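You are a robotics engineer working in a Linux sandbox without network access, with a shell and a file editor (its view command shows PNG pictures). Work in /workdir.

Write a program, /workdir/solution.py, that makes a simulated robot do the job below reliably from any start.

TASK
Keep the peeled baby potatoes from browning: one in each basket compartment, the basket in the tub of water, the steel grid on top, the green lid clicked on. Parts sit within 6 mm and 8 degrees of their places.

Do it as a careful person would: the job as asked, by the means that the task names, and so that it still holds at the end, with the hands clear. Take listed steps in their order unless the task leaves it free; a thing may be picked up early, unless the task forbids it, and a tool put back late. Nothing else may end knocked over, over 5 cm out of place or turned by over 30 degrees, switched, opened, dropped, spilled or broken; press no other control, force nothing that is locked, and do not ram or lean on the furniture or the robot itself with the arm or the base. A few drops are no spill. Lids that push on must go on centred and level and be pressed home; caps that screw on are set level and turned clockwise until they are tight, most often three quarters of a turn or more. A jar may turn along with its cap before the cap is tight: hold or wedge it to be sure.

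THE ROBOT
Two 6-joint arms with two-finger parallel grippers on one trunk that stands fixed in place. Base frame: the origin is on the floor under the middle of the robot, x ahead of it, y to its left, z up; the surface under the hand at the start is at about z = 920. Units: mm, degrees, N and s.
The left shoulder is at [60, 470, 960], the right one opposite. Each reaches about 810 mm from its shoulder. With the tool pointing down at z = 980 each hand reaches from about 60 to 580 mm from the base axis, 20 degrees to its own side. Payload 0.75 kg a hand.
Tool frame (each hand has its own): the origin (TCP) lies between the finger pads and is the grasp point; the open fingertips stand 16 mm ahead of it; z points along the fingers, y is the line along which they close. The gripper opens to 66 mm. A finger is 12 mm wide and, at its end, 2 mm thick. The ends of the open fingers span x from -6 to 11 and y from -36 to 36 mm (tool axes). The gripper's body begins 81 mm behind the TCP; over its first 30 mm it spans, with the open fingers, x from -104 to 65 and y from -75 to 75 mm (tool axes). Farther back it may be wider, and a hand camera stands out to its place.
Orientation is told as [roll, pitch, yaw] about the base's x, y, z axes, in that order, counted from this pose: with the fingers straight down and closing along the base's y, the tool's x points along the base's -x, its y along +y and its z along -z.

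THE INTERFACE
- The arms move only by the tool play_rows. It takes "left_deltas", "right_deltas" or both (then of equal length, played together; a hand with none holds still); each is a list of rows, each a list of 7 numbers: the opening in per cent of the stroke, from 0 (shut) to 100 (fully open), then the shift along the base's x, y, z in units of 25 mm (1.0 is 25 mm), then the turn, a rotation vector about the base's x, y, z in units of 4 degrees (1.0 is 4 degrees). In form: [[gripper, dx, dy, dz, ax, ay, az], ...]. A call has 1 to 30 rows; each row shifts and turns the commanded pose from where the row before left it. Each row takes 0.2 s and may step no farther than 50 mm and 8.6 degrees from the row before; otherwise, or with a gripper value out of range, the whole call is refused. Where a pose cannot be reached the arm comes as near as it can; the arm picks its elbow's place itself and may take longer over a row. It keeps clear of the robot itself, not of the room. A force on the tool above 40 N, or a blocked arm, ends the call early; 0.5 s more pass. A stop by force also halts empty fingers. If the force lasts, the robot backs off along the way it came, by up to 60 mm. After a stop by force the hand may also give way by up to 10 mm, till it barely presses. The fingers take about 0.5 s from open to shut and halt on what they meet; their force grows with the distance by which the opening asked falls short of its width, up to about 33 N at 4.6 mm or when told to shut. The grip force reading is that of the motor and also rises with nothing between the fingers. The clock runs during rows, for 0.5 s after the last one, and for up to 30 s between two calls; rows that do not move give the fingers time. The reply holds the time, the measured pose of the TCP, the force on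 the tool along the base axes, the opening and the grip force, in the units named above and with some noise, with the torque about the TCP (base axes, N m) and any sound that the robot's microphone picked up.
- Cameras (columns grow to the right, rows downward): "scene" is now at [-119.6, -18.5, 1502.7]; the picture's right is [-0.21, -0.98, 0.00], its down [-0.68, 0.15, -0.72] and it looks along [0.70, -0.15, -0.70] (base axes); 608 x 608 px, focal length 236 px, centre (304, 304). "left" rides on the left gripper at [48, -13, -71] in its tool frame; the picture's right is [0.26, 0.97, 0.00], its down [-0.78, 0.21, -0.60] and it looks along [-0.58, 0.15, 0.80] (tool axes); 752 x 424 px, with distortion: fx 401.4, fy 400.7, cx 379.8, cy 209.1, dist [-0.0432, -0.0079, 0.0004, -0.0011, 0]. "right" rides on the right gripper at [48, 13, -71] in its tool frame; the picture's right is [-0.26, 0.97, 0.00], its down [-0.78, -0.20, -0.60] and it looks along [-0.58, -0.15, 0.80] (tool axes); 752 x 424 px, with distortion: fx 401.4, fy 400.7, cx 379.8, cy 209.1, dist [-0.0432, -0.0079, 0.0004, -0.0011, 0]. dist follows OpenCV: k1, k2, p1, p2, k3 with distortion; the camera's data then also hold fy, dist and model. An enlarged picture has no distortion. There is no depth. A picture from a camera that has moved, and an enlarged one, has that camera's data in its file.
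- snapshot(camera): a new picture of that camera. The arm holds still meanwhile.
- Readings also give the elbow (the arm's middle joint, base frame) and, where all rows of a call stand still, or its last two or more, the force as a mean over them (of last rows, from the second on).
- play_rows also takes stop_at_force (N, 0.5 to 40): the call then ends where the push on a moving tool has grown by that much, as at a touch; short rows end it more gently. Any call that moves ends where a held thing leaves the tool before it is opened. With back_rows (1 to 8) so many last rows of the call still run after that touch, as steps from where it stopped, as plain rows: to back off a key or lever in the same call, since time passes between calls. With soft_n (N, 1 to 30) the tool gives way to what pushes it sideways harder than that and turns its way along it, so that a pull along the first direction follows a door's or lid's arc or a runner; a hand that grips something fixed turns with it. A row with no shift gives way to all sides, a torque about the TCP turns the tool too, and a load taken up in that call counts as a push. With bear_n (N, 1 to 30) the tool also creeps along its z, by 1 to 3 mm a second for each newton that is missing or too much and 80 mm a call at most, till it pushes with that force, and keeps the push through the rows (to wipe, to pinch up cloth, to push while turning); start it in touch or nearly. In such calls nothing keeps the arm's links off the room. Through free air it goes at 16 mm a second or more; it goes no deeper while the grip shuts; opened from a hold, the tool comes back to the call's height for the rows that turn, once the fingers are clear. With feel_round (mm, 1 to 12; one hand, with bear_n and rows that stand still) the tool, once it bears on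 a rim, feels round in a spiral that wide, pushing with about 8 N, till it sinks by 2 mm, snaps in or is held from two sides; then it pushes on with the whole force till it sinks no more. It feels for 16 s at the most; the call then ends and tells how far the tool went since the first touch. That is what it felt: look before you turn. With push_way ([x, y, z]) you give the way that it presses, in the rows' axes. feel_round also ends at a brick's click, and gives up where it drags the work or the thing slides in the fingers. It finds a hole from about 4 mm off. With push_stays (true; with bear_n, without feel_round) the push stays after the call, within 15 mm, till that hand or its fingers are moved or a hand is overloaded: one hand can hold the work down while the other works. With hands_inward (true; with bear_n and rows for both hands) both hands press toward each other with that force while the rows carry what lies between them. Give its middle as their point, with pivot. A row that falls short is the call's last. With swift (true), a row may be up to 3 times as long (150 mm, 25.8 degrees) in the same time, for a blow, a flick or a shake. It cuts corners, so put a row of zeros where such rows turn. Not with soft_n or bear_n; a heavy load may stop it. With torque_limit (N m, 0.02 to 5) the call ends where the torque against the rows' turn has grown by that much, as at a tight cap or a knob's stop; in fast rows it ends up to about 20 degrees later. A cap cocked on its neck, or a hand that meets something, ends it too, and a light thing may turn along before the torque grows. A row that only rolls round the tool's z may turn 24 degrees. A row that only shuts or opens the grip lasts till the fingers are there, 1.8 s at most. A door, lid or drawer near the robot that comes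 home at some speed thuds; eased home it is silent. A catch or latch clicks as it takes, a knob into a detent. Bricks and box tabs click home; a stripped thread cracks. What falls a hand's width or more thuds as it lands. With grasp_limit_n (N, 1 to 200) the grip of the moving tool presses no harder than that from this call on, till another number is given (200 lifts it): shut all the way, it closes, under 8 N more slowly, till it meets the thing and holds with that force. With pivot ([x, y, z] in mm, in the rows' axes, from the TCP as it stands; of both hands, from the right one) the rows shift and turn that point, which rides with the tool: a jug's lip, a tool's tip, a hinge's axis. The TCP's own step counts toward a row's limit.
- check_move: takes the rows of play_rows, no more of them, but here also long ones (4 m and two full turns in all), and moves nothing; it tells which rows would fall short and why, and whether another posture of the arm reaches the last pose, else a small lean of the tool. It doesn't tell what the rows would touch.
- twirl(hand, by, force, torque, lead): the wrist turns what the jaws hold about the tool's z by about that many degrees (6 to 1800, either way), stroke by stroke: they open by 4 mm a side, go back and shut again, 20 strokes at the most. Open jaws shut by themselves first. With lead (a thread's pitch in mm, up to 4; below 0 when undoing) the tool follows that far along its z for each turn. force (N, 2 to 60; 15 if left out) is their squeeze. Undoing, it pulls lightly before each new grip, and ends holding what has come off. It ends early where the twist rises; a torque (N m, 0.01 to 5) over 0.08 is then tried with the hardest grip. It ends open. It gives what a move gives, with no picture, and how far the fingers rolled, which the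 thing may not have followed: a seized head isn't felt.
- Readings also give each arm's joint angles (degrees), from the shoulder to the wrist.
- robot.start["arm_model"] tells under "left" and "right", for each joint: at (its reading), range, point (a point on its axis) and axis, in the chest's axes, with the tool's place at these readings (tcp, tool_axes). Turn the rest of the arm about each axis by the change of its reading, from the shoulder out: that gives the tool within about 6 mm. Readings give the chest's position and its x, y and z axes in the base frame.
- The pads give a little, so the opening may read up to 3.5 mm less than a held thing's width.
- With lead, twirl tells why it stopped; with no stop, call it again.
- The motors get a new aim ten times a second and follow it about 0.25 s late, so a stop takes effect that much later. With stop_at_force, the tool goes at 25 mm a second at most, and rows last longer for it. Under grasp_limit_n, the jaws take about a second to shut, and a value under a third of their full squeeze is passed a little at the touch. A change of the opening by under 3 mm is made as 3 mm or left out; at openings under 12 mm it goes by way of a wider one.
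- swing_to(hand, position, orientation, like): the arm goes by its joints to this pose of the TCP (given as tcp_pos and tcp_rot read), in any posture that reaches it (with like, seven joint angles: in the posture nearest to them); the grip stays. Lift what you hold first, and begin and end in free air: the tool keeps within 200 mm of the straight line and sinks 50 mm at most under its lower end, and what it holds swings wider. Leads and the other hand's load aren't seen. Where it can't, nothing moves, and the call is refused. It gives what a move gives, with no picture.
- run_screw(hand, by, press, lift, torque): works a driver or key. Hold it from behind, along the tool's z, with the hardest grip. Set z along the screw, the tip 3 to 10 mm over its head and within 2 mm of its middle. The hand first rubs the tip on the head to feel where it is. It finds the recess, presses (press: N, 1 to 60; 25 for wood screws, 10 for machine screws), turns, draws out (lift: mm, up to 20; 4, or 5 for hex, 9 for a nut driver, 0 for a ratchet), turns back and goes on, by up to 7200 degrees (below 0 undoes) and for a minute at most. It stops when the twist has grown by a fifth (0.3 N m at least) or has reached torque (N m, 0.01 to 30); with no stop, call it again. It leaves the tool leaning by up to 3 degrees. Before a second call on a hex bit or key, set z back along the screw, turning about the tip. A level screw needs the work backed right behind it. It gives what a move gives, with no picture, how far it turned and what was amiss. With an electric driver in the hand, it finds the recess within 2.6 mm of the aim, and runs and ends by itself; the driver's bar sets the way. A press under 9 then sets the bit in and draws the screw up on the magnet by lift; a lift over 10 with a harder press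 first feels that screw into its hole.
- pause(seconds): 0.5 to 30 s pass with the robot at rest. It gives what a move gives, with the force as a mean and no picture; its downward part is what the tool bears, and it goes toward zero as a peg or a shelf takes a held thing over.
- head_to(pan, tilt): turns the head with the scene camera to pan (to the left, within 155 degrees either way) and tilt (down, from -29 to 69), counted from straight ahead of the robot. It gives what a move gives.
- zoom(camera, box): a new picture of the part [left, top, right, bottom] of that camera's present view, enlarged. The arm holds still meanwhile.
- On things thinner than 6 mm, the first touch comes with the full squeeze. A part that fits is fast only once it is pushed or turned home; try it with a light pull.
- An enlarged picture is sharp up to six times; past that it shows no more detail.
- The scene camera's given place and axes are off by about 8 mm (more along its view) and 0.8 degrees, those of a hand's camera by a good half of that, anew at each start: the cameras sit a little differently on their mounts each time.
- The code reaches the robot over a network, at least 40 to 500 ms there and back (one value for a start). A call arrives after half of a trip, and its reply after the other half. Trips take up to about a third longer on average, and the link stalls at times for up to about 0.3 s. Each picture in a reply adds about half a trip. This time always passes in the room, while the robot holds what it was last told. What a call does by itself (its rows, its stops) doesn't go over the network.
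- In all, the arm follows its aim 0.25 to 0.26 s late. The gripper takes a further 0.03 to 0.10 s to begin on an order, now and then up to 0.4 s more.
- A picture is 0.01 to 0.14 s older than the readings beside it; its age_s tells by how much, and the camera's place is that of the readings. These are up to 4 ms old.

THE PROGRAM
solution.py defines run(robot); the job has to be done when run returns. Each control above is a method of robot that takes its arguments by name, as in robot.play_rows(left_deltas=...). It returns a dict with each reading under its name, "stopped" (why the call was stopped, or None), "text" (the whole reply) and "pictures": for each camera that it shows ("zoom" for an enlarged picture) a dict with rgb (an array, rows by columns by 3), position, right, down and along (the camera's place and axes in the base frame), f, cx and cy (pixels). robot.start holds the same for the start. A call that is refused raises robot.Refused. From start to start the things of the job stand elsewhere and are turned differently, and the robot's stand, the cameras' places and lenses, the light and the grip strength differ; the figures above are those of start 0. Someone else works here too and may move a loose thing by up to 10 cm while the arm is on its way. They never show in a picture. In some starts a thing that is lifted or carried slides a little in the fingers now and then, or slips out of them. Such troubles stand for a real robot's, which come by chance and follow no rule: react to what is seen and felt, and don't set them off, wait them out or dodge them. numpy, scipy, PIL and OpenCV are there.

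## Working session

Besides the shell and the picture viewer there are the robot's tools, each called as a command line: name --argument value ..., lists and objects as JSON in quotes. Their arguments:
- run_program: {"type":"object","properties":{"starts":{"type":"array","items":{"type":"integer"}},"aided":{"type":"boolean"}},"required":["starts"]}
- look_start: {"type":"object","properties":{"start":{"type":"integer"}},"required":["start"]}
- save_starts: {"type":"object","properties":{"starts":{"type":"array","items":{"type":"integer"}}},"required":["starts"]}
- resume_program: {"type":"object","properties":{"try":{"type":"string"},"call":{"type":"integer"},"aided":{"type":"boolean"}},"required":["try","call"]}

Start 0 reads:
clock: 0.0
left_tcp_pos: [300.9, 469.6, 1157.1]
left_tcp_rot: [0.1, 0.6, 0.0]
left_wrist_force: [0.5, -0.8, -0.7]
left_ft_torque: [0.0, 0.0, 0.01]
left_width: 65.9
left_gripper_force: 0.2
left_joint angles: [0.1, -19.1, 0.0, 90.9, -0.1, 108.9, 0.1]
left_elbow: [18.2, 470.0, 1263.2]
right_tcp_pos: [285.6, -209.4, 1159.1]
right_tcp_rot: [-0.6, 0.3, 0.1]
right_wrist_force: [0.5, 0.2, 0.4]
right_ft_torque: [0.03, -0.01, 0.0]
right_width: 65.9
right_gripper_force: 0.0
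right_joint angles: [49.2, 0.9, 0.0, 69.6, -0.1, 110.2, 49.0]
right_elbow: [101.9, -420.9, 1258.8]
chest position: [0.1, 0.0, 959.9]
chest axes: [[1.0, -0.0002, 0.0], [0.0002, 1.0, 0.0], [0.0, 0.0, 1.0]]
head pan, tilt: [-12.0, 44.3]
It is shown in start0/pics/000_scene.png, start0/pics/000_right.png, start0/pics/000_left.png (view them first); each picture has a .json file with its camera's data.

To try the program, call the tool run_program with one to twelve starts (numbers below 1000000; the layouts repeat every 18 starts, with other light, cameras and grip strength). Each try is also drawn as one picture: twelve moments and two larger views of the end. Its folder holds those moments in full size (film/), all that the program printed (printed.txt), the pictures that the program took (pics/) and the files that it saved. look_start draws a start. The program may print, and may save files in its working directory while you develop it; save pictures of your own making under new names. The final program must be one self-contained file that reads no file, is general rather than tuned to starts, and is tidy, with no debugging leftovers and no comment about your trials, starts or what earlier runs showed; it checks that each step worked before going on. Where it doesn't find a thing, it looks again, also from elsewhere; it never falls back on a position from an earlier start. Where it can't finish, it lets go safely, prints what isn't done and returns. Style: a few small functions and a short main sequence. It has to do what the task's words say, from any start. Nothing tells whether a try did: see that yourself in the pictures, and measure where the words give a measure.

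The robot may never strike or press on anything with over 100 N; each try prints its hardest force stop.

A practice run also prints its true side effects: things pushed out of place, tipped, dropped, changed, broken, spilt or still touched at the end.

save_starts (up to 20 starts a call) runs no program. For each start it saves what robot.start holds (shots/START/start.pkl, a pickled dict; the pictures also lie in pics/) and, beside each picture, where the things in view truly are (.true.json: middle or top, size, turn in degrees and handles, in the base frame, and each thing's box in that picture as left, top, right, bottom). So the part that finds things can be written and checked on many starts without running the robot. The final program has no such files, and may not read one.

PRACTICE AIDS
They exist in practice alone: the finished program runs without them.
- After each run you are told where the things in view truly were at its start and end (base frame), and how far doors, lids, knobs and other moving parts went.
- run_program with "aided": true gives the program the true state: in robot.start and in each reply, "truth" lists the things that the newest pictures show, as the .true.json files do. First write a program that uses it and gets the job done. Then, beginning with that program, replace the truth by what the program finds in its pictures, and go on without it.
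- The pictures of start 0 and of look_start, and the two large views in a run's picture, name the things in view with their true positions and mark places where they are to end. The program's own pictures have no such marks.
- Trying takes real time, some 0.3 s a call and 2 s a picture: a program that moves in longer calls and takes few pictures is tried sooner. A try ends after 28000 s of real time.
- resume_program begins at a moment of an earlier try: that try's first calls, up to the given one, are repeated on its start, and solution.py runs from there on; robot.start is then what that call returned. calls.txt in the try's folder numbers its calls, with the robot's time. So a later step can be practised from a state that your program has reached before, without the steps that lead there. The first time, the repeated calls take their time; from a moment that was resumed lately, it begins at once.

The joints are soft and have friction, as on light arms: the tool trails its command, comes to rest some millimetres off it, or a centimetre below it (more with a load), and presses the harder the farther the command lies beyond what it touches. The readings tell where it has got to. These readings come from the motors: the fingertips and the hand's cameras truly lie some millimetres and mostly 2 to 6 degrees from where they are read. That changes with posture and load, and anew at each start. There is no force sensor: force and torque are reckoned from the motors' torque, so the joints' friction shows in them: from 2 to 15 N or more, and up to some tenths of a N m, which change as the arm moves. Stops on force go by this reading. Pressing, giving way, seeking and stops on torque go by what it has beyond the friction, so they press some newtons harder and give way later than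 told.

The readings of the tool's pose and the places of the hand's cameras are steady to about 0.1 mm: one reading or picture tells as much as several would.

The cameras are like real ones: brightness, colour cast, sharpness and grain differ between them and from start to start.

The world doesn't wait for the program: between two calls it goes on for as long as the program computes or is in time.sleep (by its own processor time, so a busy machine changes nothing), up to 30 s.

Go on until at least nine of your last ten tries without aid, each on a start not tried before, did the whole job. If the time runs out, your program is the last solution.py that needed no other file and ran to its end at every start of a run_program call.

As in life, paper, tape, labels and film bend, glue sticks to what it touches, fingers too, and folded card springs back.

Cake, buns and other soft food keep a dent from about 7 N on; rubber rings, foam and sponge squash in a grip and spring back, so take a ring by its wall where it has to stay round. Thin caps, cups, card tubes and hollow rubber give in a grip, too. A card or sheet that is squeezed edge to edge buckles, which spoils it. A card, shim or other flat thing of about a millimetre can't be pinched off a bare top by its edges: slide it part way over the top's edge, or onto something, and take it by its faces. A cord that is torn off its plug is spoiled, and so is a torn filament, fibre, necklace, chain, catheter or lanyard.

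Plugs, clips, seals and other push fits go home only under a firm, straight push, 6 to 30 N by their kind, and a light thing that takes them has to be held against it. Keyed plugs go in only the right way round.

```bash
cd /workdir; ls -laR . | head -50; cat start0/pics/*.json; nproc; free -g; python3 -V
```

```text
.:
total 16
drwxr-xr-x  4 agent agent 4096 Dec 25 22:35 .
drwxr-xr-x 22 root  root  4096 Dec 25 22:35 ..
drwxr-xr-x  2 agent agent 4096 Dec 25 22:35 pics
drwxr-xr-x  3 agent agent 4096 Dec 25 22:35 start0

./pics:
total 8
drwxr-xr-x 2 agent agent 4096 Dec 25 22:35 .
drwxr-xr-x 4 agent agent 4096 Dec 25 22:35 ..

./start0:
total 12
drwxr-xr-x 3 agent agent 4096 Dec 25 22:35 .
drwxr-xr-x 4 agent agent 4096 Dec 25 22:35 ..
drwxr-xr-x 2 agent agent 4096 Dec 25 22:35 pics

./start0/pics:
total 1332
drwxr-xr-x 2 agent agent   4096 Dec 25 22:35 .
drwxr-xr-x 3 agent agent   4096 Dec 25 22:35 ..
-rw-r--r-- 1 agent agent    275 Jan  1  1970 000_left.json
-rw-r--r-- 1 agent agent 380770 Jan  1  1970 000_left.png
-rw-r--r-- 1 agent agent    279 Jan  1  1970 000_right.json
-rw-r--r-- 1 agent agent 418806 Jan  1  1970 000_right.png
-rw-r--r-- 1 agent agent    198 Jan  1  1970 000_scene.json
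-rw-r--r-- 1 agent agent 539390 Jan  1  1970 000_scene.png
{"position": [253.4, 456.3, 1228.1], "right": [-0.2577, 0.9662, 0.0037], "down": [0.7824, 0.2064, 0.5876], "along": [0.567, 0.1544, -0.8091], "f": 401.4, "cx": 379.8, "cy": 209.1, "fy": 400.7, "dist": [-0.0432, -0.0079, 0.0004, -0.0011, 0], "model": "radial", "age_s": 0.026}{"position": [238.4, -195.7, 1231.0], "right": [0.2526, 0.9675, -0.0133], "down": [0.7808, -0.1957, 0.5934], "along": [0.5715, -0.1603, -0.8048], "f": 401.4, "cx": 379.8, "cy": 209.1, "fy": 400.7, "dist": [-0.0432, -0.0079, 0.0004, -0.0011, 0], "model": "radial", "age_s": 0.032}{"position": [-119.6, -18.5, 1502.7], "right": [-0.2077, -0.9782, 0.0], "down": [-0.6836, 0.1451, -0.7153], "along": [0.6997, -0.1485, -0.6989], "f": 235.6, "cx": 304.0, "cy": 304.0, "age_s": 0.017}2
               total        used        free      shared  buff/cache   available
Mem:               3           0           3           0           0           3
Swap:              0           0           0
Python 3.13.15
```

View /workdir/start0/pics/000_scene.png

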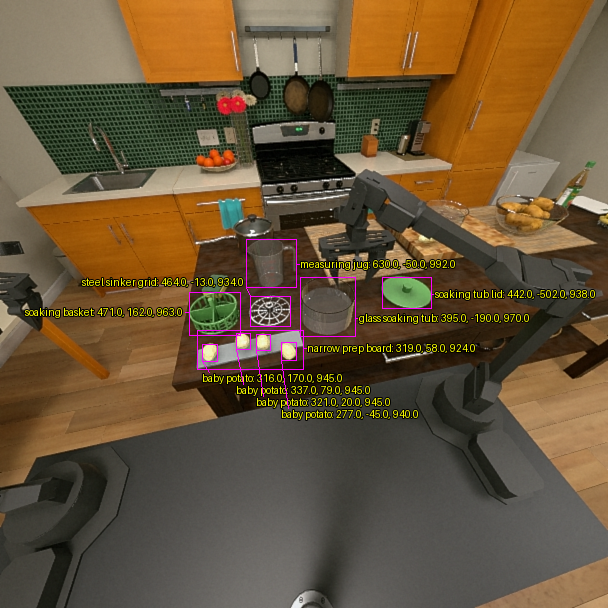

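View /workdir/start0/pics/000_right.png

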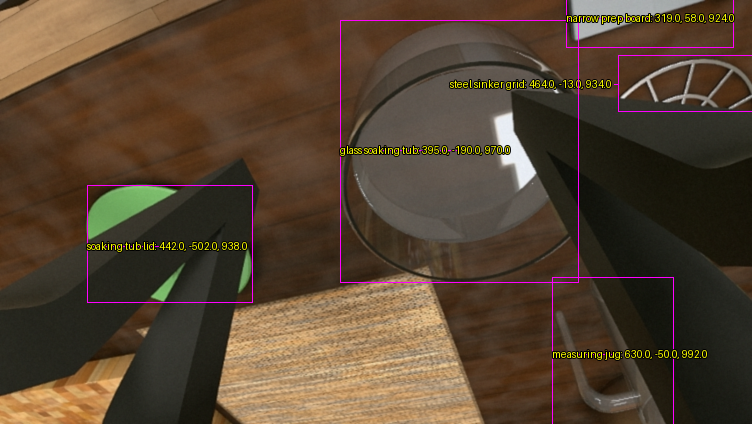

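View /workdir/start0/pics/000_left.png

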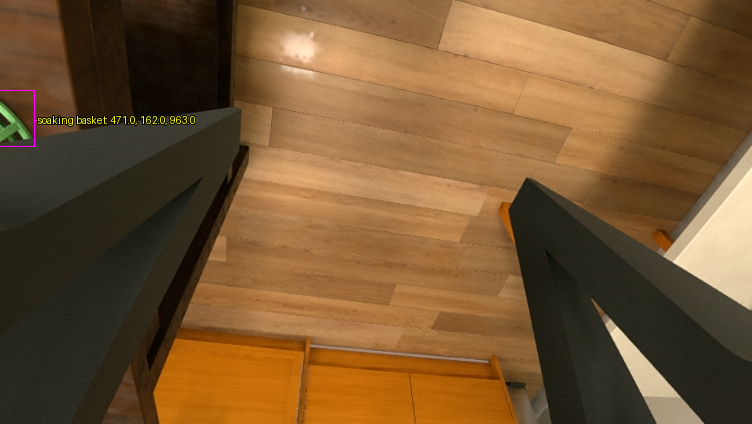

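save_starts --starts '[0,1,2,3,4,5,6,7,8,9,10,11,12,13,14,15,16,17]'

```text
shots/0: start.pkl, pics/000_scene.true.json, pics/000_right.true.json, pics/000_left.true.json
shots/1: start.pkl, pics/000_scene.true.json, pics/000_right.true.json, pics/000_left.true.json
shots/2: start.pkl, pics/000_scene.true.json, pics/000_right.true.json, pics/000_left.true.json
shots/3: start.pkl, pics/000_scene.true.json, pics/000_right.true.json, pics/000_left.true.json
shots/4: start.pkl, pics/000_scene.true.json, pics/000_right.true.json, pics/000_left.true.json
shots/5: start.pkl, pics/000_scene.true.json, pics/000_right.true.json, pics/000_left.true.json
shots/6: start.pkl, pics/000_scene.true.json, pics/000_right.true.json, pics/000_left.true.json
shots/7: start.pkl, pics/000_scene.true.json, pics/000_right.true.json, pics/000_left.true.json
shots/8: start.pkl, pics/000_scene.true.json, pics/000_right.true.json, pics/000_left.true.json
shots/9: start.pkl, pics/000_scene.true.json, pics/000_right.true.json, pics/000_left.true.json
shots/10: start.pkl, pics/000_scene.true.json, pics/000_right.true.json, pics/000_left.true.json
shots/11: start.pkl, pics/000_scene.true.json, pics/000_right.true.json, pics/000_left.true.json
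shots/12: start.pkl, pics/000_scene.true.json, pics/000_right.true.json, pics/000_left.true.json
shots/13: start.pkl, pics/000_scene.true.json, pics/000_right.true.json, pics/000_left.true.json
shots/14: start.pkl, pics/000_scene.true.json, pics/000_right.true.json, pics/000_left.true.json
shots/15: start.pkl, pics/000_scene.true.json, pics/000_right.true.json, pics/000_left.true.json
shots/16: start.pkl, pics/000_scene.true.json, pics/000_right.true.json, pics/000_left.true.json
shots/17: start.pkl, pics/000_scene.true.json, pics/000_right.true.json, pics/000_left.true.json
```

look_start --start 1

```text
clock: 0.0
left_tcp_pos: [300.4, 469.5, 1156.7]
left_tcp_rot: [0.0, 0.6, 0.0]
left_wrist_force: [-0.2, 0.4, 0.5]
left_ft_torque: [0.0, -0.02, 0.0]
left_width: 66.0
left_gripper_force: 0.0
left_joint angles: [0.2, -19.2, 0.0, 91.0, 0.0, 108.9, 0.1]
left_elbow: [18.0, 469.8, 1262.8]
right_tcp_pos: [273.0, -421.0, 1160.1]
right_tcp_rot: [0.0, 0.6, 0.0]
right_wrist_force: [0.7, -0.4, 0.6]
right_ft_torque: [0.01, 0.0, -0.01]
right_width: 66.0
right_gripper_force: 0.2
right_joint angles: [12.8, -23.0, 0.0, 93.4, 0.2, 110.1, 12.8]
right_elbow: [-0.9, -483.8, 1259.1]
chest position: [-0.0, -0.1, 960.0]
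chest axes: [[1.0, 0.0, 0.0], [0.0, 1.0, 0.0], [0.0, 0.0, 1.0]]
head pan, tilt: [-19.8, 49.2]
pictures: runs/002_start1/pics/000_scene.png, runs/002_start1/pics/000_right.png, runs/002_start1/pics/000_left.png
```

```bash
cd /workdir; ls shots/0 shots/0/pics; cat shots/0/pics/000_scene.true.json; echo; python3 -c "
import pickle
d=pickle.load(open('shots/0/start.pkl','rb'))
for k,v in d.items():
    if k=='pictures':
        for c,p in v.items(): print(c,{a:(b if a!='rgb' else b.shape) for a,b in p.items()})
    else: print(k,':',v)
"; pip list 2>/dev/null
```

```text
shots/0:
pics
start.pkl

shots/0/pics:
000_left.json
000_left.png
000_left.true.json
000_right.json
000_right.png
000_right.true.json
000_scene.json
000_scene.png
000_scene.true.json
{"time_s": 0.0, "things": [{"name": "soaking basket", "centre": [471.0, 162.0, 963.0], "size": [146.0, 146.0, 86.0], "yaw": -87.0, "tilt": 0, "foot_top_z": [920.0, 1006.0], "box": [189, 292, 240, 335]}, {"name": "baby potato", "centre": [316.0, 170.0, 945.0], "size": [50.0, 38.0, 34.0], "yaw": -4.0, "tilt": 3, "foot_top_z": [926.0, 963.0], "box": [202, 344, 217, 361]}, {"name": "baby potato", "centre": [337.0, 79.0, 945.0], "size": [50.0, 38.0, 34.0], "yaw": -173.0, "tilt": 3, "foot_top_z": [926.0, 963.0], "box": [236, 333, 250, 349]}, {"name": "baby potato", "centre": [321.0, 20.0, 945.0], "size": [50.0, 38.0, 34.0], "yaw": -178.0, "tilt": 3, "foot_top_z": [926.0, 963.0], "box": [256, 334, 270, 350]}, {"name": "baby potato", "centre": [277.0, -45.0, 940.0], "size": [50.0, 38.0, 34.0], "yaw": -156.0, "tilt": 31, "foot_top_z": [910.0, 970.0], "box": [281, 342, 296, 360]}, {"name": "steel sinker grid", "centre": [464.0, -13.0, 934.0], "size": [138.0, 138.0, 28.0], "yaw": -99.0, "tilt": 0, "foot_top_z": [920.0, 948.0], "box": [250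, 296, 290, 326]}, {"name": "soaking tub lid", "centre": [442.0, -502.0, 938.0], "size": [170.0, 170.0, 36.0], "yaw": 83.0, "tilt": 0, "foot_top_z": [920.0, 956.0], "box": [382, 277, 431, 308]}, {"name": "glass soaking tub", "centre": [395.0, -190.0, 970.0], "size": [164.0, 164.0, 100.0], "yaw": -90.0, "tilt": 0, "foot_top_z": [920.0, 1020.0], "box": [300, 277, 355, 336]}, {"name": "narrow prep board", "centre": [319.0, 58.0, 924.0], "size": [300.0, 62.0, 8.0], "yaw": -88.0, "tilt": 0, "foot_top_z": [920.0, 928.0], "box": [197, 330, 303, 369]}, {"name": "measuring jug", "centre": [630.0, -50.0, 992.0], "size": [173.0, 120.0, 145.0], "yaw": -90.0, "tilt": 0, "foot_top_z": [920.0, 1065.0], "handles": [[630.0, -131.0, 1000.0]], "box": [246, 239, 296, 287]}]}
stopped : None
text : clock: 0.0
left_tcp_pos: [300.9, 469.6, 1157.1]
left_tcp_rot: [0.1, 0.6, 0.0]
left_wrist_force: [0.5, -0.8, -0.7]
left_ft_torque: [0.0, 0.0, 0.01]
left_width: 65.9
left_gripper_force: 0.2
left_joint angles: [0.1, -19.1, 0.0, 90.9, -0.1, 108.9, 0.1]
left_elbow: [18.2, 470.0, 1263.2]
right_tcp_pos: [285.6, -209.4, 1159.1]
right_tcp_rot: [-0.6, 0.3, 0.1]
right_wrist_force: [0.5, 0.2, 0.4]
right_ft_torque: [0.03, -0.01, 0.0]
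right_width: 65.9
right_gripper_force: 0.0
right_joint angles: [49.2, 0.9, 0.0, 69.6, -0.1, 110.2, 49.0]
right_elbow: [101.9, -420.9, 1258.8]
chest position: [0.1, 0.0, 959.9]
chest axes: [[1.0, -0.0002, 0.0], [0.0002, 1.0, 0.0], [0.0, 0.0, 1.0]]
head pan, tilt: [-12.0, 44.3]
clock : 0.0
left_tcp_pos : [300.9, 469.6, 1157.1]
left_tcp_rot : [0.1, 0.6, 0.0]
left_wrist_force : [0.5, -0.8, -0.7]
left_ft_torque : [0.0, 0.0, 0.01]
left_width : 65.9
left_gripper_force : 0.2
left_joint angles : [0.1, -19.1, 0.0, 90.9, -0.1, 108.9, 0.1]
left_elbow : [18.2, 470.0, 1263.2]
right_tcp_pos : [285.6, -209.4, 1159.1]
right_tcp_rot : [-0.6, 0.3, 0.1]
right_wrist_force : [0.5, 0.2, 0.4]
right_ft_torque : [0.03, -0.01, 0.0]
right_width : 65.9
right_gripper_force : 0.0
right_joint angles : [49.2, 0.9, 0.0, 69.6, -0.1, 110.2, 49.0]
right_elbow : [101.9, -420.9, 1258.8]
chest position : [0.1, 0.0, 959.9]
chest axes : [[1.0, -0.0002, 0.0], [0.0002, 1.0, 0.0], [0.0, 0.0, 1.0]]
head pan, tilt : [-12.0, 44.3]
scene {'position': array([-119.6,  -18.5, 1502.7]), 'right': array([-0.2077, -0.9782,  0.    ]), 'down': array([-0.6836,  0.1451, -0.7153]), 'along': array([ 0.6997, -0.1485, -0.6989]), 'f': 235.6, 'cx': 304.0, 'cy': 304.0, 'age_s': 0.017, 'rgb': (608, 608, 3)}
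right {'position': array([ 238.4, -195.7, 1231. ]), 'right': array([ 0.2526,  0.9675, -0.0133]), 'down': array([ 0.7808, -0.1957,  0.5934]), 'along': array([ 0.5715, -0.1603, -0.8048]), 'f': 401.4, 'cx': 379.8, 'cy': 209.1, 'fy': 400.7, 'dist': array([-0.0432, -0.0079,  0.0004, -0.0011,  0.    ]), 'model': 'radial', 'age_s': 0.032, 'rgb': (424, 752, 3)}
left {'position': array([ 253.4,  456.3, 1228.1]), 'right': array([-0.2577,  0.9662,  0.0037]), 'down': array([0.7824, 0.2064, 0.5876]), 'along': array([ 0.567 ,  0.1544, -0.8091]), 'f': 401.4, 'cx': 379.8, 'cy': 209.1, 'fy': 400.7, 'dist': array([-0.0432, -0.0079,  0.0004, -0.0011,  0.    ]), 'model': 'radial', 'age_s': 0.026, 'rgb': (424, 752, 3)}
arm_model : {'left': {'at': [0.14, -19.13, 0.0, 90.92, -0.08, 108.86, 0.1], 'range': [[-175.0, 175.0], [-104.0, 70.0], [0.0, 0.0], [2.0, 178.0], [-175.0, 175.0], [-105.0, 126.0], [-175.0, 175.0]], 'point': [[60.0, 470.0, -48.1], [60.0, 470.0, 0.0], [60.0, 470.0, 0.0], [17.9, 470.1, 302.9], [207.9, 469.6, 365.4], [302.9, 469.4, 396.7], [301.7, 469.5, 292.0]], 'axis': [[0.0, 0.0, -1.0], [0.0025, 1.0, 0.0], [0.0, 0.0, 0.0], [0.0025, 1.0, 0.0], [-0.9499, 0.0024, -0.3125], [0.002, 1.0, 0.0013], [0.0113, -0.0014, 0.9999]], 'slides': [False, False, False, False, False, False, False], 'tcp': [300.7, 469.7, 197.0], 'tool_axes': [[-0.9999, -0.0005, 0.0105], [-0.0005, 1.0, 0.0014], [-0.0106, 0.0014, -0.9999]]}, 'right': {'at': [49.22, 0.93, 0.0, 69.65, -0.14, 110.16, 49.01], 'range': [[-175.0, 175.0], [-104.0, 70.0], [0.0, 0.0], [2.0, 178.0], [-175.0, 175.0], [-105.0, 126.0], [-175.0, 175.0]], 'point': [[60.0, -470.0, -48.0], [60.0, -470.0, 0.0], [60.0, -470.0, 0.0], [102.1, -421.2, 299.0], [225.2, -278.4, 365.5], [286.8, -207.0, 398.8], [286.1, -208.2, 294.0]], 'axis': [[0.0, 0.0, 1.0],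 [-0.7572, 0.6531, 0.0], [0.0, 0.0, 0.0], [-0.7572, 0.6531, 0.0], [0.6159, 0.7141, 0.3326], [-0.7567, 0.6537, -0.0023], [-0.0067, -0.0112, -0.9999]], 'slides': [False, False, False, False, False, False, False], 'tcp': [285.6, -209.2, 199.1], 'tool_axes': [[-1.0, -0.0021, 0.0059], [-0.0022, 0.9999, -0.0112], [-0.0059, -0.0112, -0.9999]]}}
```

View /workdir/runs/002_start1/pics/000_scene.png

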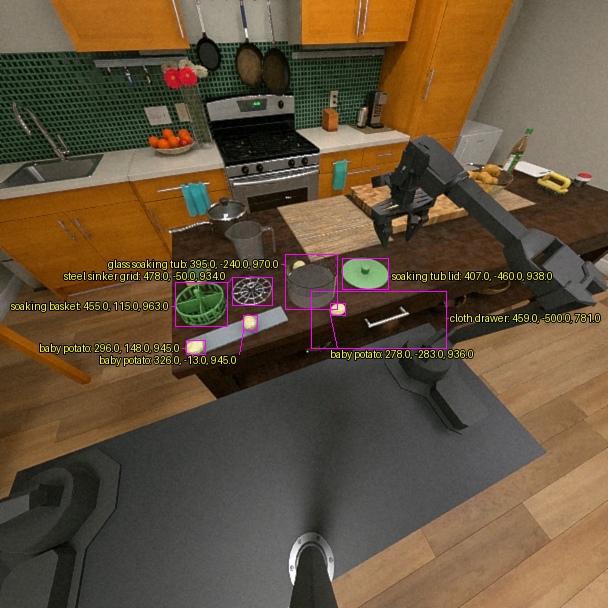

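```bash
cd /workdir; python3 -c "
import json,pickle
for s in range(18):
    seen={}
    for c in ['scene','right','left']:
        for t in json.load(open(f'shots/{s}/pics/000_{c}.true.json'))['things']:
            seen.setdefault((t['name'],tuple(t['centre'])),t)
    d=pickle.load(open(f'shots/{s}/start.pkl','rb'))
    print('---',s,d['right_tcp_pos'],d['left_tcp_pos'],d['head pan, tilt'],d['pictures']['scene']['position'],d['pictures']['scene']['f'])
    for (n,c),t in sorted(seen.items()): print('  ',n,c,t['size'],t['yaw'],t['tilt'],t['foot_top_z'])
"
```

```text
--- 0 [285.6, -209.4, 1159.1] [300.9, 469.6, 1157.1] [-12.0, 44.3] [-119.6  -18.5 1502.7] 235.6
   baby potato (277.0, -45.0, 940.0) [50.0, 38.0, 34.0] -156.0 31 [910.0, 970.0]
   baby potato (316.0, 170.0, 945.0) [50.0, 38.0, 34.0] -4.0 3 [926.0, 963.0]
   baby potato (321.0, 20.0, 945.0) [50.0, 38.0, 34.0] -178.0 3 [926.0, 963.0]
   baby potato (337.0, 79.0, 945.0) [50.0, 38.0, 34.0] -173.0 3 [926.0, 963.0]
   glass soaking tub (395.0, -190.0, 970.0) [164.0, 164.0, 100.0] -90.0 0 [920.0, 1020.0]
   measuring jug (630.0, -50.0, 992.0) [173.0, 120.0, 145.0] -90.0 0 [920.0, 1065.0]
   narrow prep board (319.0, 58.0, 924.0) [300.0, 62.0, 8.0] -88.0 0 [920.0, 928.0]
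   soaking basket (471.0, 162.0, 963.0) [146.0, 146.0, 86.0] -87.0 0 [920.0, 1006.0]
   soaking tub lid (442.0, -502.0, 938.0) [170.0, 170.0, 36.0] 83.0 0 [920.0, 956.0]
   steel sinker grid (464.0, -13.0, 934.0) [138.0, 138.0, 28.0] -99.0 0 [920.0, 948.0]
--- 1 [273.0, -421.0, 1160.1] [300.4, 469.5, 1156.7] [-19.8, 49.2] [-127.4  -28.7 1495.2] 231.1
   baby potato (278.0, -283.0, 936.0) [50.0, 38.0, 34.0] -90.0 22 [912.0, 961.0]
   baby potato (296.0, 148.0, 945.0) [50.0, 38.0, 34.0] -96.0 3 [926.0, 963.0]
   baby potato (326.0, -13.0, 945.0) [50.0, 38.0, 34.0] -175.0 3 [926.0, 963.0]Traceback (most recent call last):
  File "<string>", line 10, in <module>
    for (n,c),t in sorted(seen.items()): print('  ',n,c,t['size'],t['yaw'],t['tilt'],t['foot_top_z'])
                                                        ~^^^^^^^^
KeyError: 'size'
```

```bash
cd /workdir; mkdir -p tmp; python3 -c "
from PIL import Image
for k in range(3):
    W=Image.new('RGB',(1800,1500))
    for i in range(6):
        s=k*6+i
        im=Image.open(f'shots/{s}/pics/000_scene.png').crop((150,215,450,381)).resize((900,500),Image.LANCZOS)
        W.paste(im,((i%2)*900,(i//2)*500))
    W.save(f'tmp/m{k}.png')
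"
```

```text
(no output)
```

```bash
cd /workdir; python3 -c "
import json,pickle
for s in range(18):
    seen={}
    for c in ['scene','right','left']:
        for t in json.load(open(f'shots/{s}/pics/000_{c}.true.json'))['things']:
            seen.setdefault((t['name'],tuple(t.get('centre',[]))),t)
    d=pickle.load(open(f'shots/{s}/start.pkl','rb'))
    print('---',s,d['right_tcp_pos'],d['left_tcp_pos'],d['head pan, tilt'],d['pictures']['scene']['f'])
    for (n,c),t in sorted(seen.items()): print('  ',n.split()[-1],[int(x) for x in c],t.get('yaw'),t.get('tilt'), '' if s else t.get('size'),end=';')
    print()
"
```

```text
--- 0 [285.6, -209.4, 1159.1] [300.9, 469.6, 1157.1] [-12.0, 44.3] 235.6
   potato [277, -45, 940] -156.0 31 [50.0, 38.0, 34.0];   potato [316, 170, 945] -4.0 3 [50.0, 38.0, 34.0];   potato [321, 20, 945] -178.0 3 [50.0, 38.0, 34.0];   potato [337, 79, 945] -173.0 3 [50.0, 38.0, 34.0];   tub [395, -190, 970] -90.0 0 [164.0, 164.0, 100.0];   jug [630, -50, 992] -90.0 0 [173.0, 120.0, 145.0];   board [319, 58, 924] -88.0 0 [300.0, 62.0, 8.0];   basket [471, 162, 963] -87.0 0 [146.0, 146.0, 86.0];   lid [442, -502, 938] 83.0 0 [170.0, 170.0, 36.0];   grid [464, -13, 934] -99.0 0 [138.0, 138.0, 28.0];
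--- 1 [273.0, -421.0, 1160.1] [300.4, 469.5, 1156.7] [-19.8, 49.2] 231.1
   potato [278, -283, 936] -90.0 22 ;   potato [296, 148, 945] -96.0 3 ;   potato [326, -13, 945] -175.0 3 ;   drawer [459, -500, 781] None None ;   tub [395, -240, 970] -90.0 0 ;   basket [455, 115, 963] -90.0 0 ;   lid [407, -460, 938] -106.0 0 ;   grid [478, -50, 934] -95.0 0 ;
--- 2 [263.7, -118.4, 1158.5] [262.2, 123.1, 1158.8] [-6.3, 55.1] 273.0
   potato [321, 228, 936] 50.0 23 ;   potato [347, 45, 945] 113.0 3 ;   potato [372, 142, 945] 180.0 3 ;   potato [372, 292, 945] -6.0 3 ;   tub [445, -90, 970] -90.0 0 ;   board [372, 180, 924] -90.0 0 ;   basket [496, 252, 963] 94.0 0 ;   lid [465, -354, 938] 35.0 0 ;   grid [490, 87, 934] -87.0 0 ;
--- 3 [300.8, -470.8, 1157.2] [259.5, 127.1, 1158.1] [-3.8, 35.5] 257.7
   potato [315, 227, 936] 64.0 22 ;   potato [320, 113, 937] -80.0 5 ;   potato [344, 48, 945] -4.0 3 ;   potato [375, 307, 945] -8.0 3 ;   drawer [509, -350, 781] None None ;   tub [445, -90, 970] -90.0 0 ;   board [371, 195, 924] -92.0 0 ;   basket [523, 265, 963] -89.0 0 ;   lid [449, -315, 938] -109.0 0 ;   grid [512, 89, 934] -92.0 0 ;
--- 4 [263.4, -118.6, 1158.5] [257.1, 651.5, 1154.1] [-3.6, 51.7] 232.7
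   potato [368, 330, 939] -90.0 30 ;   potato [413, 250, 945] 8.0 3 ;   potato [416, 174, 945] -179.0 3 ;   potato [541, -183, 936] -39.0 22 ;   tub [495, -40, 970] -90.0 0 ;   board [414, 212, 924] -89.0 0 ;   basket [557, 339, 963] -101.0 0 ;   lid [512, -370, 938] 19.0 0 ;   grid [563, 140, 934] -83.0 0 ;
--- 5 [300.6, -470.5, 1157.2] [304.2, 287.3, 1158.9] [3.1, 44.5] 300.7
   potato [332, 27, 936] -88.0 22 ;   potato [349, 353, 945] -29.0 3 ;   potato [358, 140, 945] -19.0 3 ;   potato [362, 247, 945] 0.0 3 ;   tub [445, 10, 970] -90.0 0 ;   jug [680, 150, 992] -90.0 0 ;   board [361, 268, 924] -91.0 0 ;   basket [507, 364, 963] -96.0 0 ;   lid [431, -234, 938] 139.0 0 ;   sponge [670, 370, 936] None None ;   grid [513, 181, 934] 91.0 0 ;
--- 6 [283.6, -307.2, 1159.6] [300.7, 470.5, 1157.1] [-16.1, 54.7] 304.6
   potato [275, 61, 937] -109.0 11 ;   potato [297, -101, 945] -43.0 3 ;   potato [322, -8, 945] 180.0 3 ;   potato [333, 134, 945] 14.0 3 ;   tub [395, -240, 970] -90.0 0 ;   jug [630, -100, 992] -90.0 0 ;   board [322, 30, 924] -90.0 0 ;   basket [454, 96, 963] -89.0 0 ;   lid [384, -469, 938] -79.0 0 ;   grid [483, -71, 934] -89.0 0 ;
--- 7 [278.5, -77.4, 1157.5] [255.4, 135.9, 1158.5] [-6.1, 52.4] 239.3
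   potato [347, 36, 945] -68.0 3 ;   potato [349, 205, 945] 4.0 3 ;   potato [372, 292, 945] -6.0 3 ;   potato [384, 118, 945] -91.0 3 ;   tub [445, -90, 970] -90.0 0 ;   board [372, 180, 924] -90.0 0 ;   basket [494, 264, 963] -92.0 0 ;   lid [472, -310, 938] 66.0 0 ;   grid [500, 89, 934] -90.0 0 ;
--- 8 [278.1, -79.1, 1158.0] [280.8, 215.3, 1158.8] [-0.3, 53.0] 227.0
   potato [281, 122, 939] -105.0 32 ;   potato [318, 340, 945] -4.0 3 ;   potato [323, 190, 945] -178.0 3 ;   potato [325, 281, 945] -13.0 3 ;   tub [395, -40, 970] -90.0 0 ;   jug [630, 100, 992] -90.0 0 ;   board [322, 228, 924] -88.0 0 ;   basket [455, 315, 963] -90.0 0 ;   lid [421, -309, 938] -105.0 0 ;   sponge [620, 320, 936] None None ;   grid [480, 137, 934] -91.0 0 ;
--- 9 [268.1, -107.2, 1158.4] [274.0, 93.3, 1158.4] [-7.9, 45.5] 231.5
   potato [323, 133, 938] -27.0 20 ;   potato [332, 291, 941] -14.0 39 ;   potato [347, 202, 945] -146.0 3 ;   potato [366, 50, 945] -53.0 3 ;   tub [445, -90, 970] -90.0 0 ;   jug [680, 50, 992] -90.0 0 ;   board [372, 180, 924] -90.0 0 ;   basket [497, 265, 963] -88.0 0 ;   lid [462, -385, 938] -39.0 0 ;   grid [496, 82, 934] -91.0 0 ;
--- 10 [271.9, -97.5, 1158.2] [273.7, 94.3, 1157.6] [-4.3, 44.0] 265.8
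   potato [327, 120, 938] -116.0 20 ;   potato [372, 292, 945] -6.0 3 ;   potato [390, 41, 945] -111.0 3 ;   potato [390, 214, 945] 7.0 3 ;   tub [445, -90, 970] -90.0 0 ;   jug [680, 50, 992] -90.0 0 ;   board [372, 180, 924] -90.0 0 ;   basket [505, 265, 963] -90.0 0 ;   lid [474, -375, 938] -160.0 0 ;   grid [521, 104, 934] -89.0 0 ;
--- 11 [277.3, -220.0, 1159.0] [300.5, 469.6, 1157.0] [-15.3, 37.8] 301.2
   potato [335, -85, 945] -28.0 3 ;   potato [354, 164, 945] -156.0 3 ;   potato [365, 77, 945] 42.0 3 ;   potato [382, 2, 945] 78.0 3 ;   tub [445, -240, 970] -90.0 0 ;   board [358, 33, 924] -89.0 0 ;   basket [520, 127, 963] -92.0 0 ;   lid [421, -482, 938] -3.0 0 ;   grid [505, -58, 934] -90.0 0 ;
--- 12 [260.3, -126.0, 1158.6] [254.9, 653.5, 1152.3] [-6.1, 47.7] 305.7
   potato [369, 201, 936] 104.0 22 ;   potato [377, 270, 939] -54.0 49 ;   potato [426, 143, 945] 179.0 3 ;   potato [437, 43, 945] 91.0 3 ;   tub [495, -90, 970] -90.0 0 ;   board [426, 181, 924] -91.0 0 ;   basket [562, 258, 963] -85.0 0 ;   lid [531, -403, 938] -171.0 0 ;   grid [550, 85, 934] -88.0 0 ;
--- 13 [260.1, -125.1, 1158.9] [249.4, 659.4, 1154.2] [-7.1, 55.5] 277.6
   potato [357, 310, 945] -5.0 3 ;   potato [358, 236, 945] 8.0 3 ;   potato [360, 88, 945] -11.0 3 ;   potato [360, 160, 945] -179.0 3 ;   tub [445, -90, 970] -90.0 0 ;   board [359, 198, 924] -89.0 0 ;   basket [503, 267, 963] -92.0 0 ;   lid [460, -424, 938] -41.0 0 ;   grid [510, 97, 934] -87.0 0 ;
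--- 14 [300.4, -470.4, 1157.2] [292.9, 198.0, 1158.6] [-1.9, 47.5] 297.6
   potato [422, 192, 945] 180.0 3 ;   potato [428, 85, 945] -72.0 3 ;   potato [440, 249, 945] -176.0 3 ;   potato [445, 364, 945] 82.0 3 ;   tub [495, -40, 970] -90.0 0 ;   board [422, 230, 924] -90.0 0 ;   basket [567, 322, 963] -89.0 0 ;   lid [461, -268, 938] -135.0 0 ;   grid [585, 154, 934] -91.0 0 ;
--- 15 [305.3, -177.6, 1158.7] [300.8, 470.3, 1157.1] [-8.0, 41.7] 262.5
   potato [277, 82, 940] -138.0 37 ;   potato [321, 168, 945] 7.0 3 ;   potato [343, 264, 945] 0.0 3 ;   potato [345, -12, 945] -107.0 3 ;   tub [395, -140, 970] -90.0 0 ;   jug [630, 0, 992] -90.0 0 ;   board [322, 130, 924] -90.0 0 ;   basket [455, 215, 963] -90.0 0 ;   lid [395, -396, 938] 92.0 0 ;   grid [455, 42, 934] -90.0 0 ;
--- 16 [261.3, -122.5, 1158.6] [248.0, 660.3, 1152.6] [-5.8, 35.6] 280.1
   potato [346, 81, 945] -83.0 3 ;   potato [370, 142, 945] 176.0 3 ;   potato [374, 202, 945] -18.0 3 ;   potato [380, 292, 945] -10.0 3 ;   tub [445, -90, 970] -90.0 0 ;   board [372, 180, 924] -94.0 0 ;   basket [514, 272, 963] -93.0 0 ;   lid [464, -370, 938] 57.0 0 ;   grid [499, 91, 934] -91.0 0 ;
--- 17 [300.9, -469.4, 1157.2] [270.3, 229.1, 1159.6] [-1.3, 56.3] 258.0
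   potato [282, 151, 938] -35.0 23 ;   potato [314, 331, 945] -1.0 3 ;   potato [320, 257, 945] 12.0 3 ;   drawer [459, -300, 781] None None ;   tub [395, -40, 970] -90.0 0 ;   jug [630, 100, 992] -90.0 0 ;   board [324, 220, 924] -85.0 0 ;   potato [690, -581, 982] -71.0 25 ;   basket [471, 319, 963] -90.0 0 ;   lid [421, -284, 938] -58.0 0 ;   sponge [620, 320, 936] None None ;   grid [477, 154, 934] -87.0 0 ;
```

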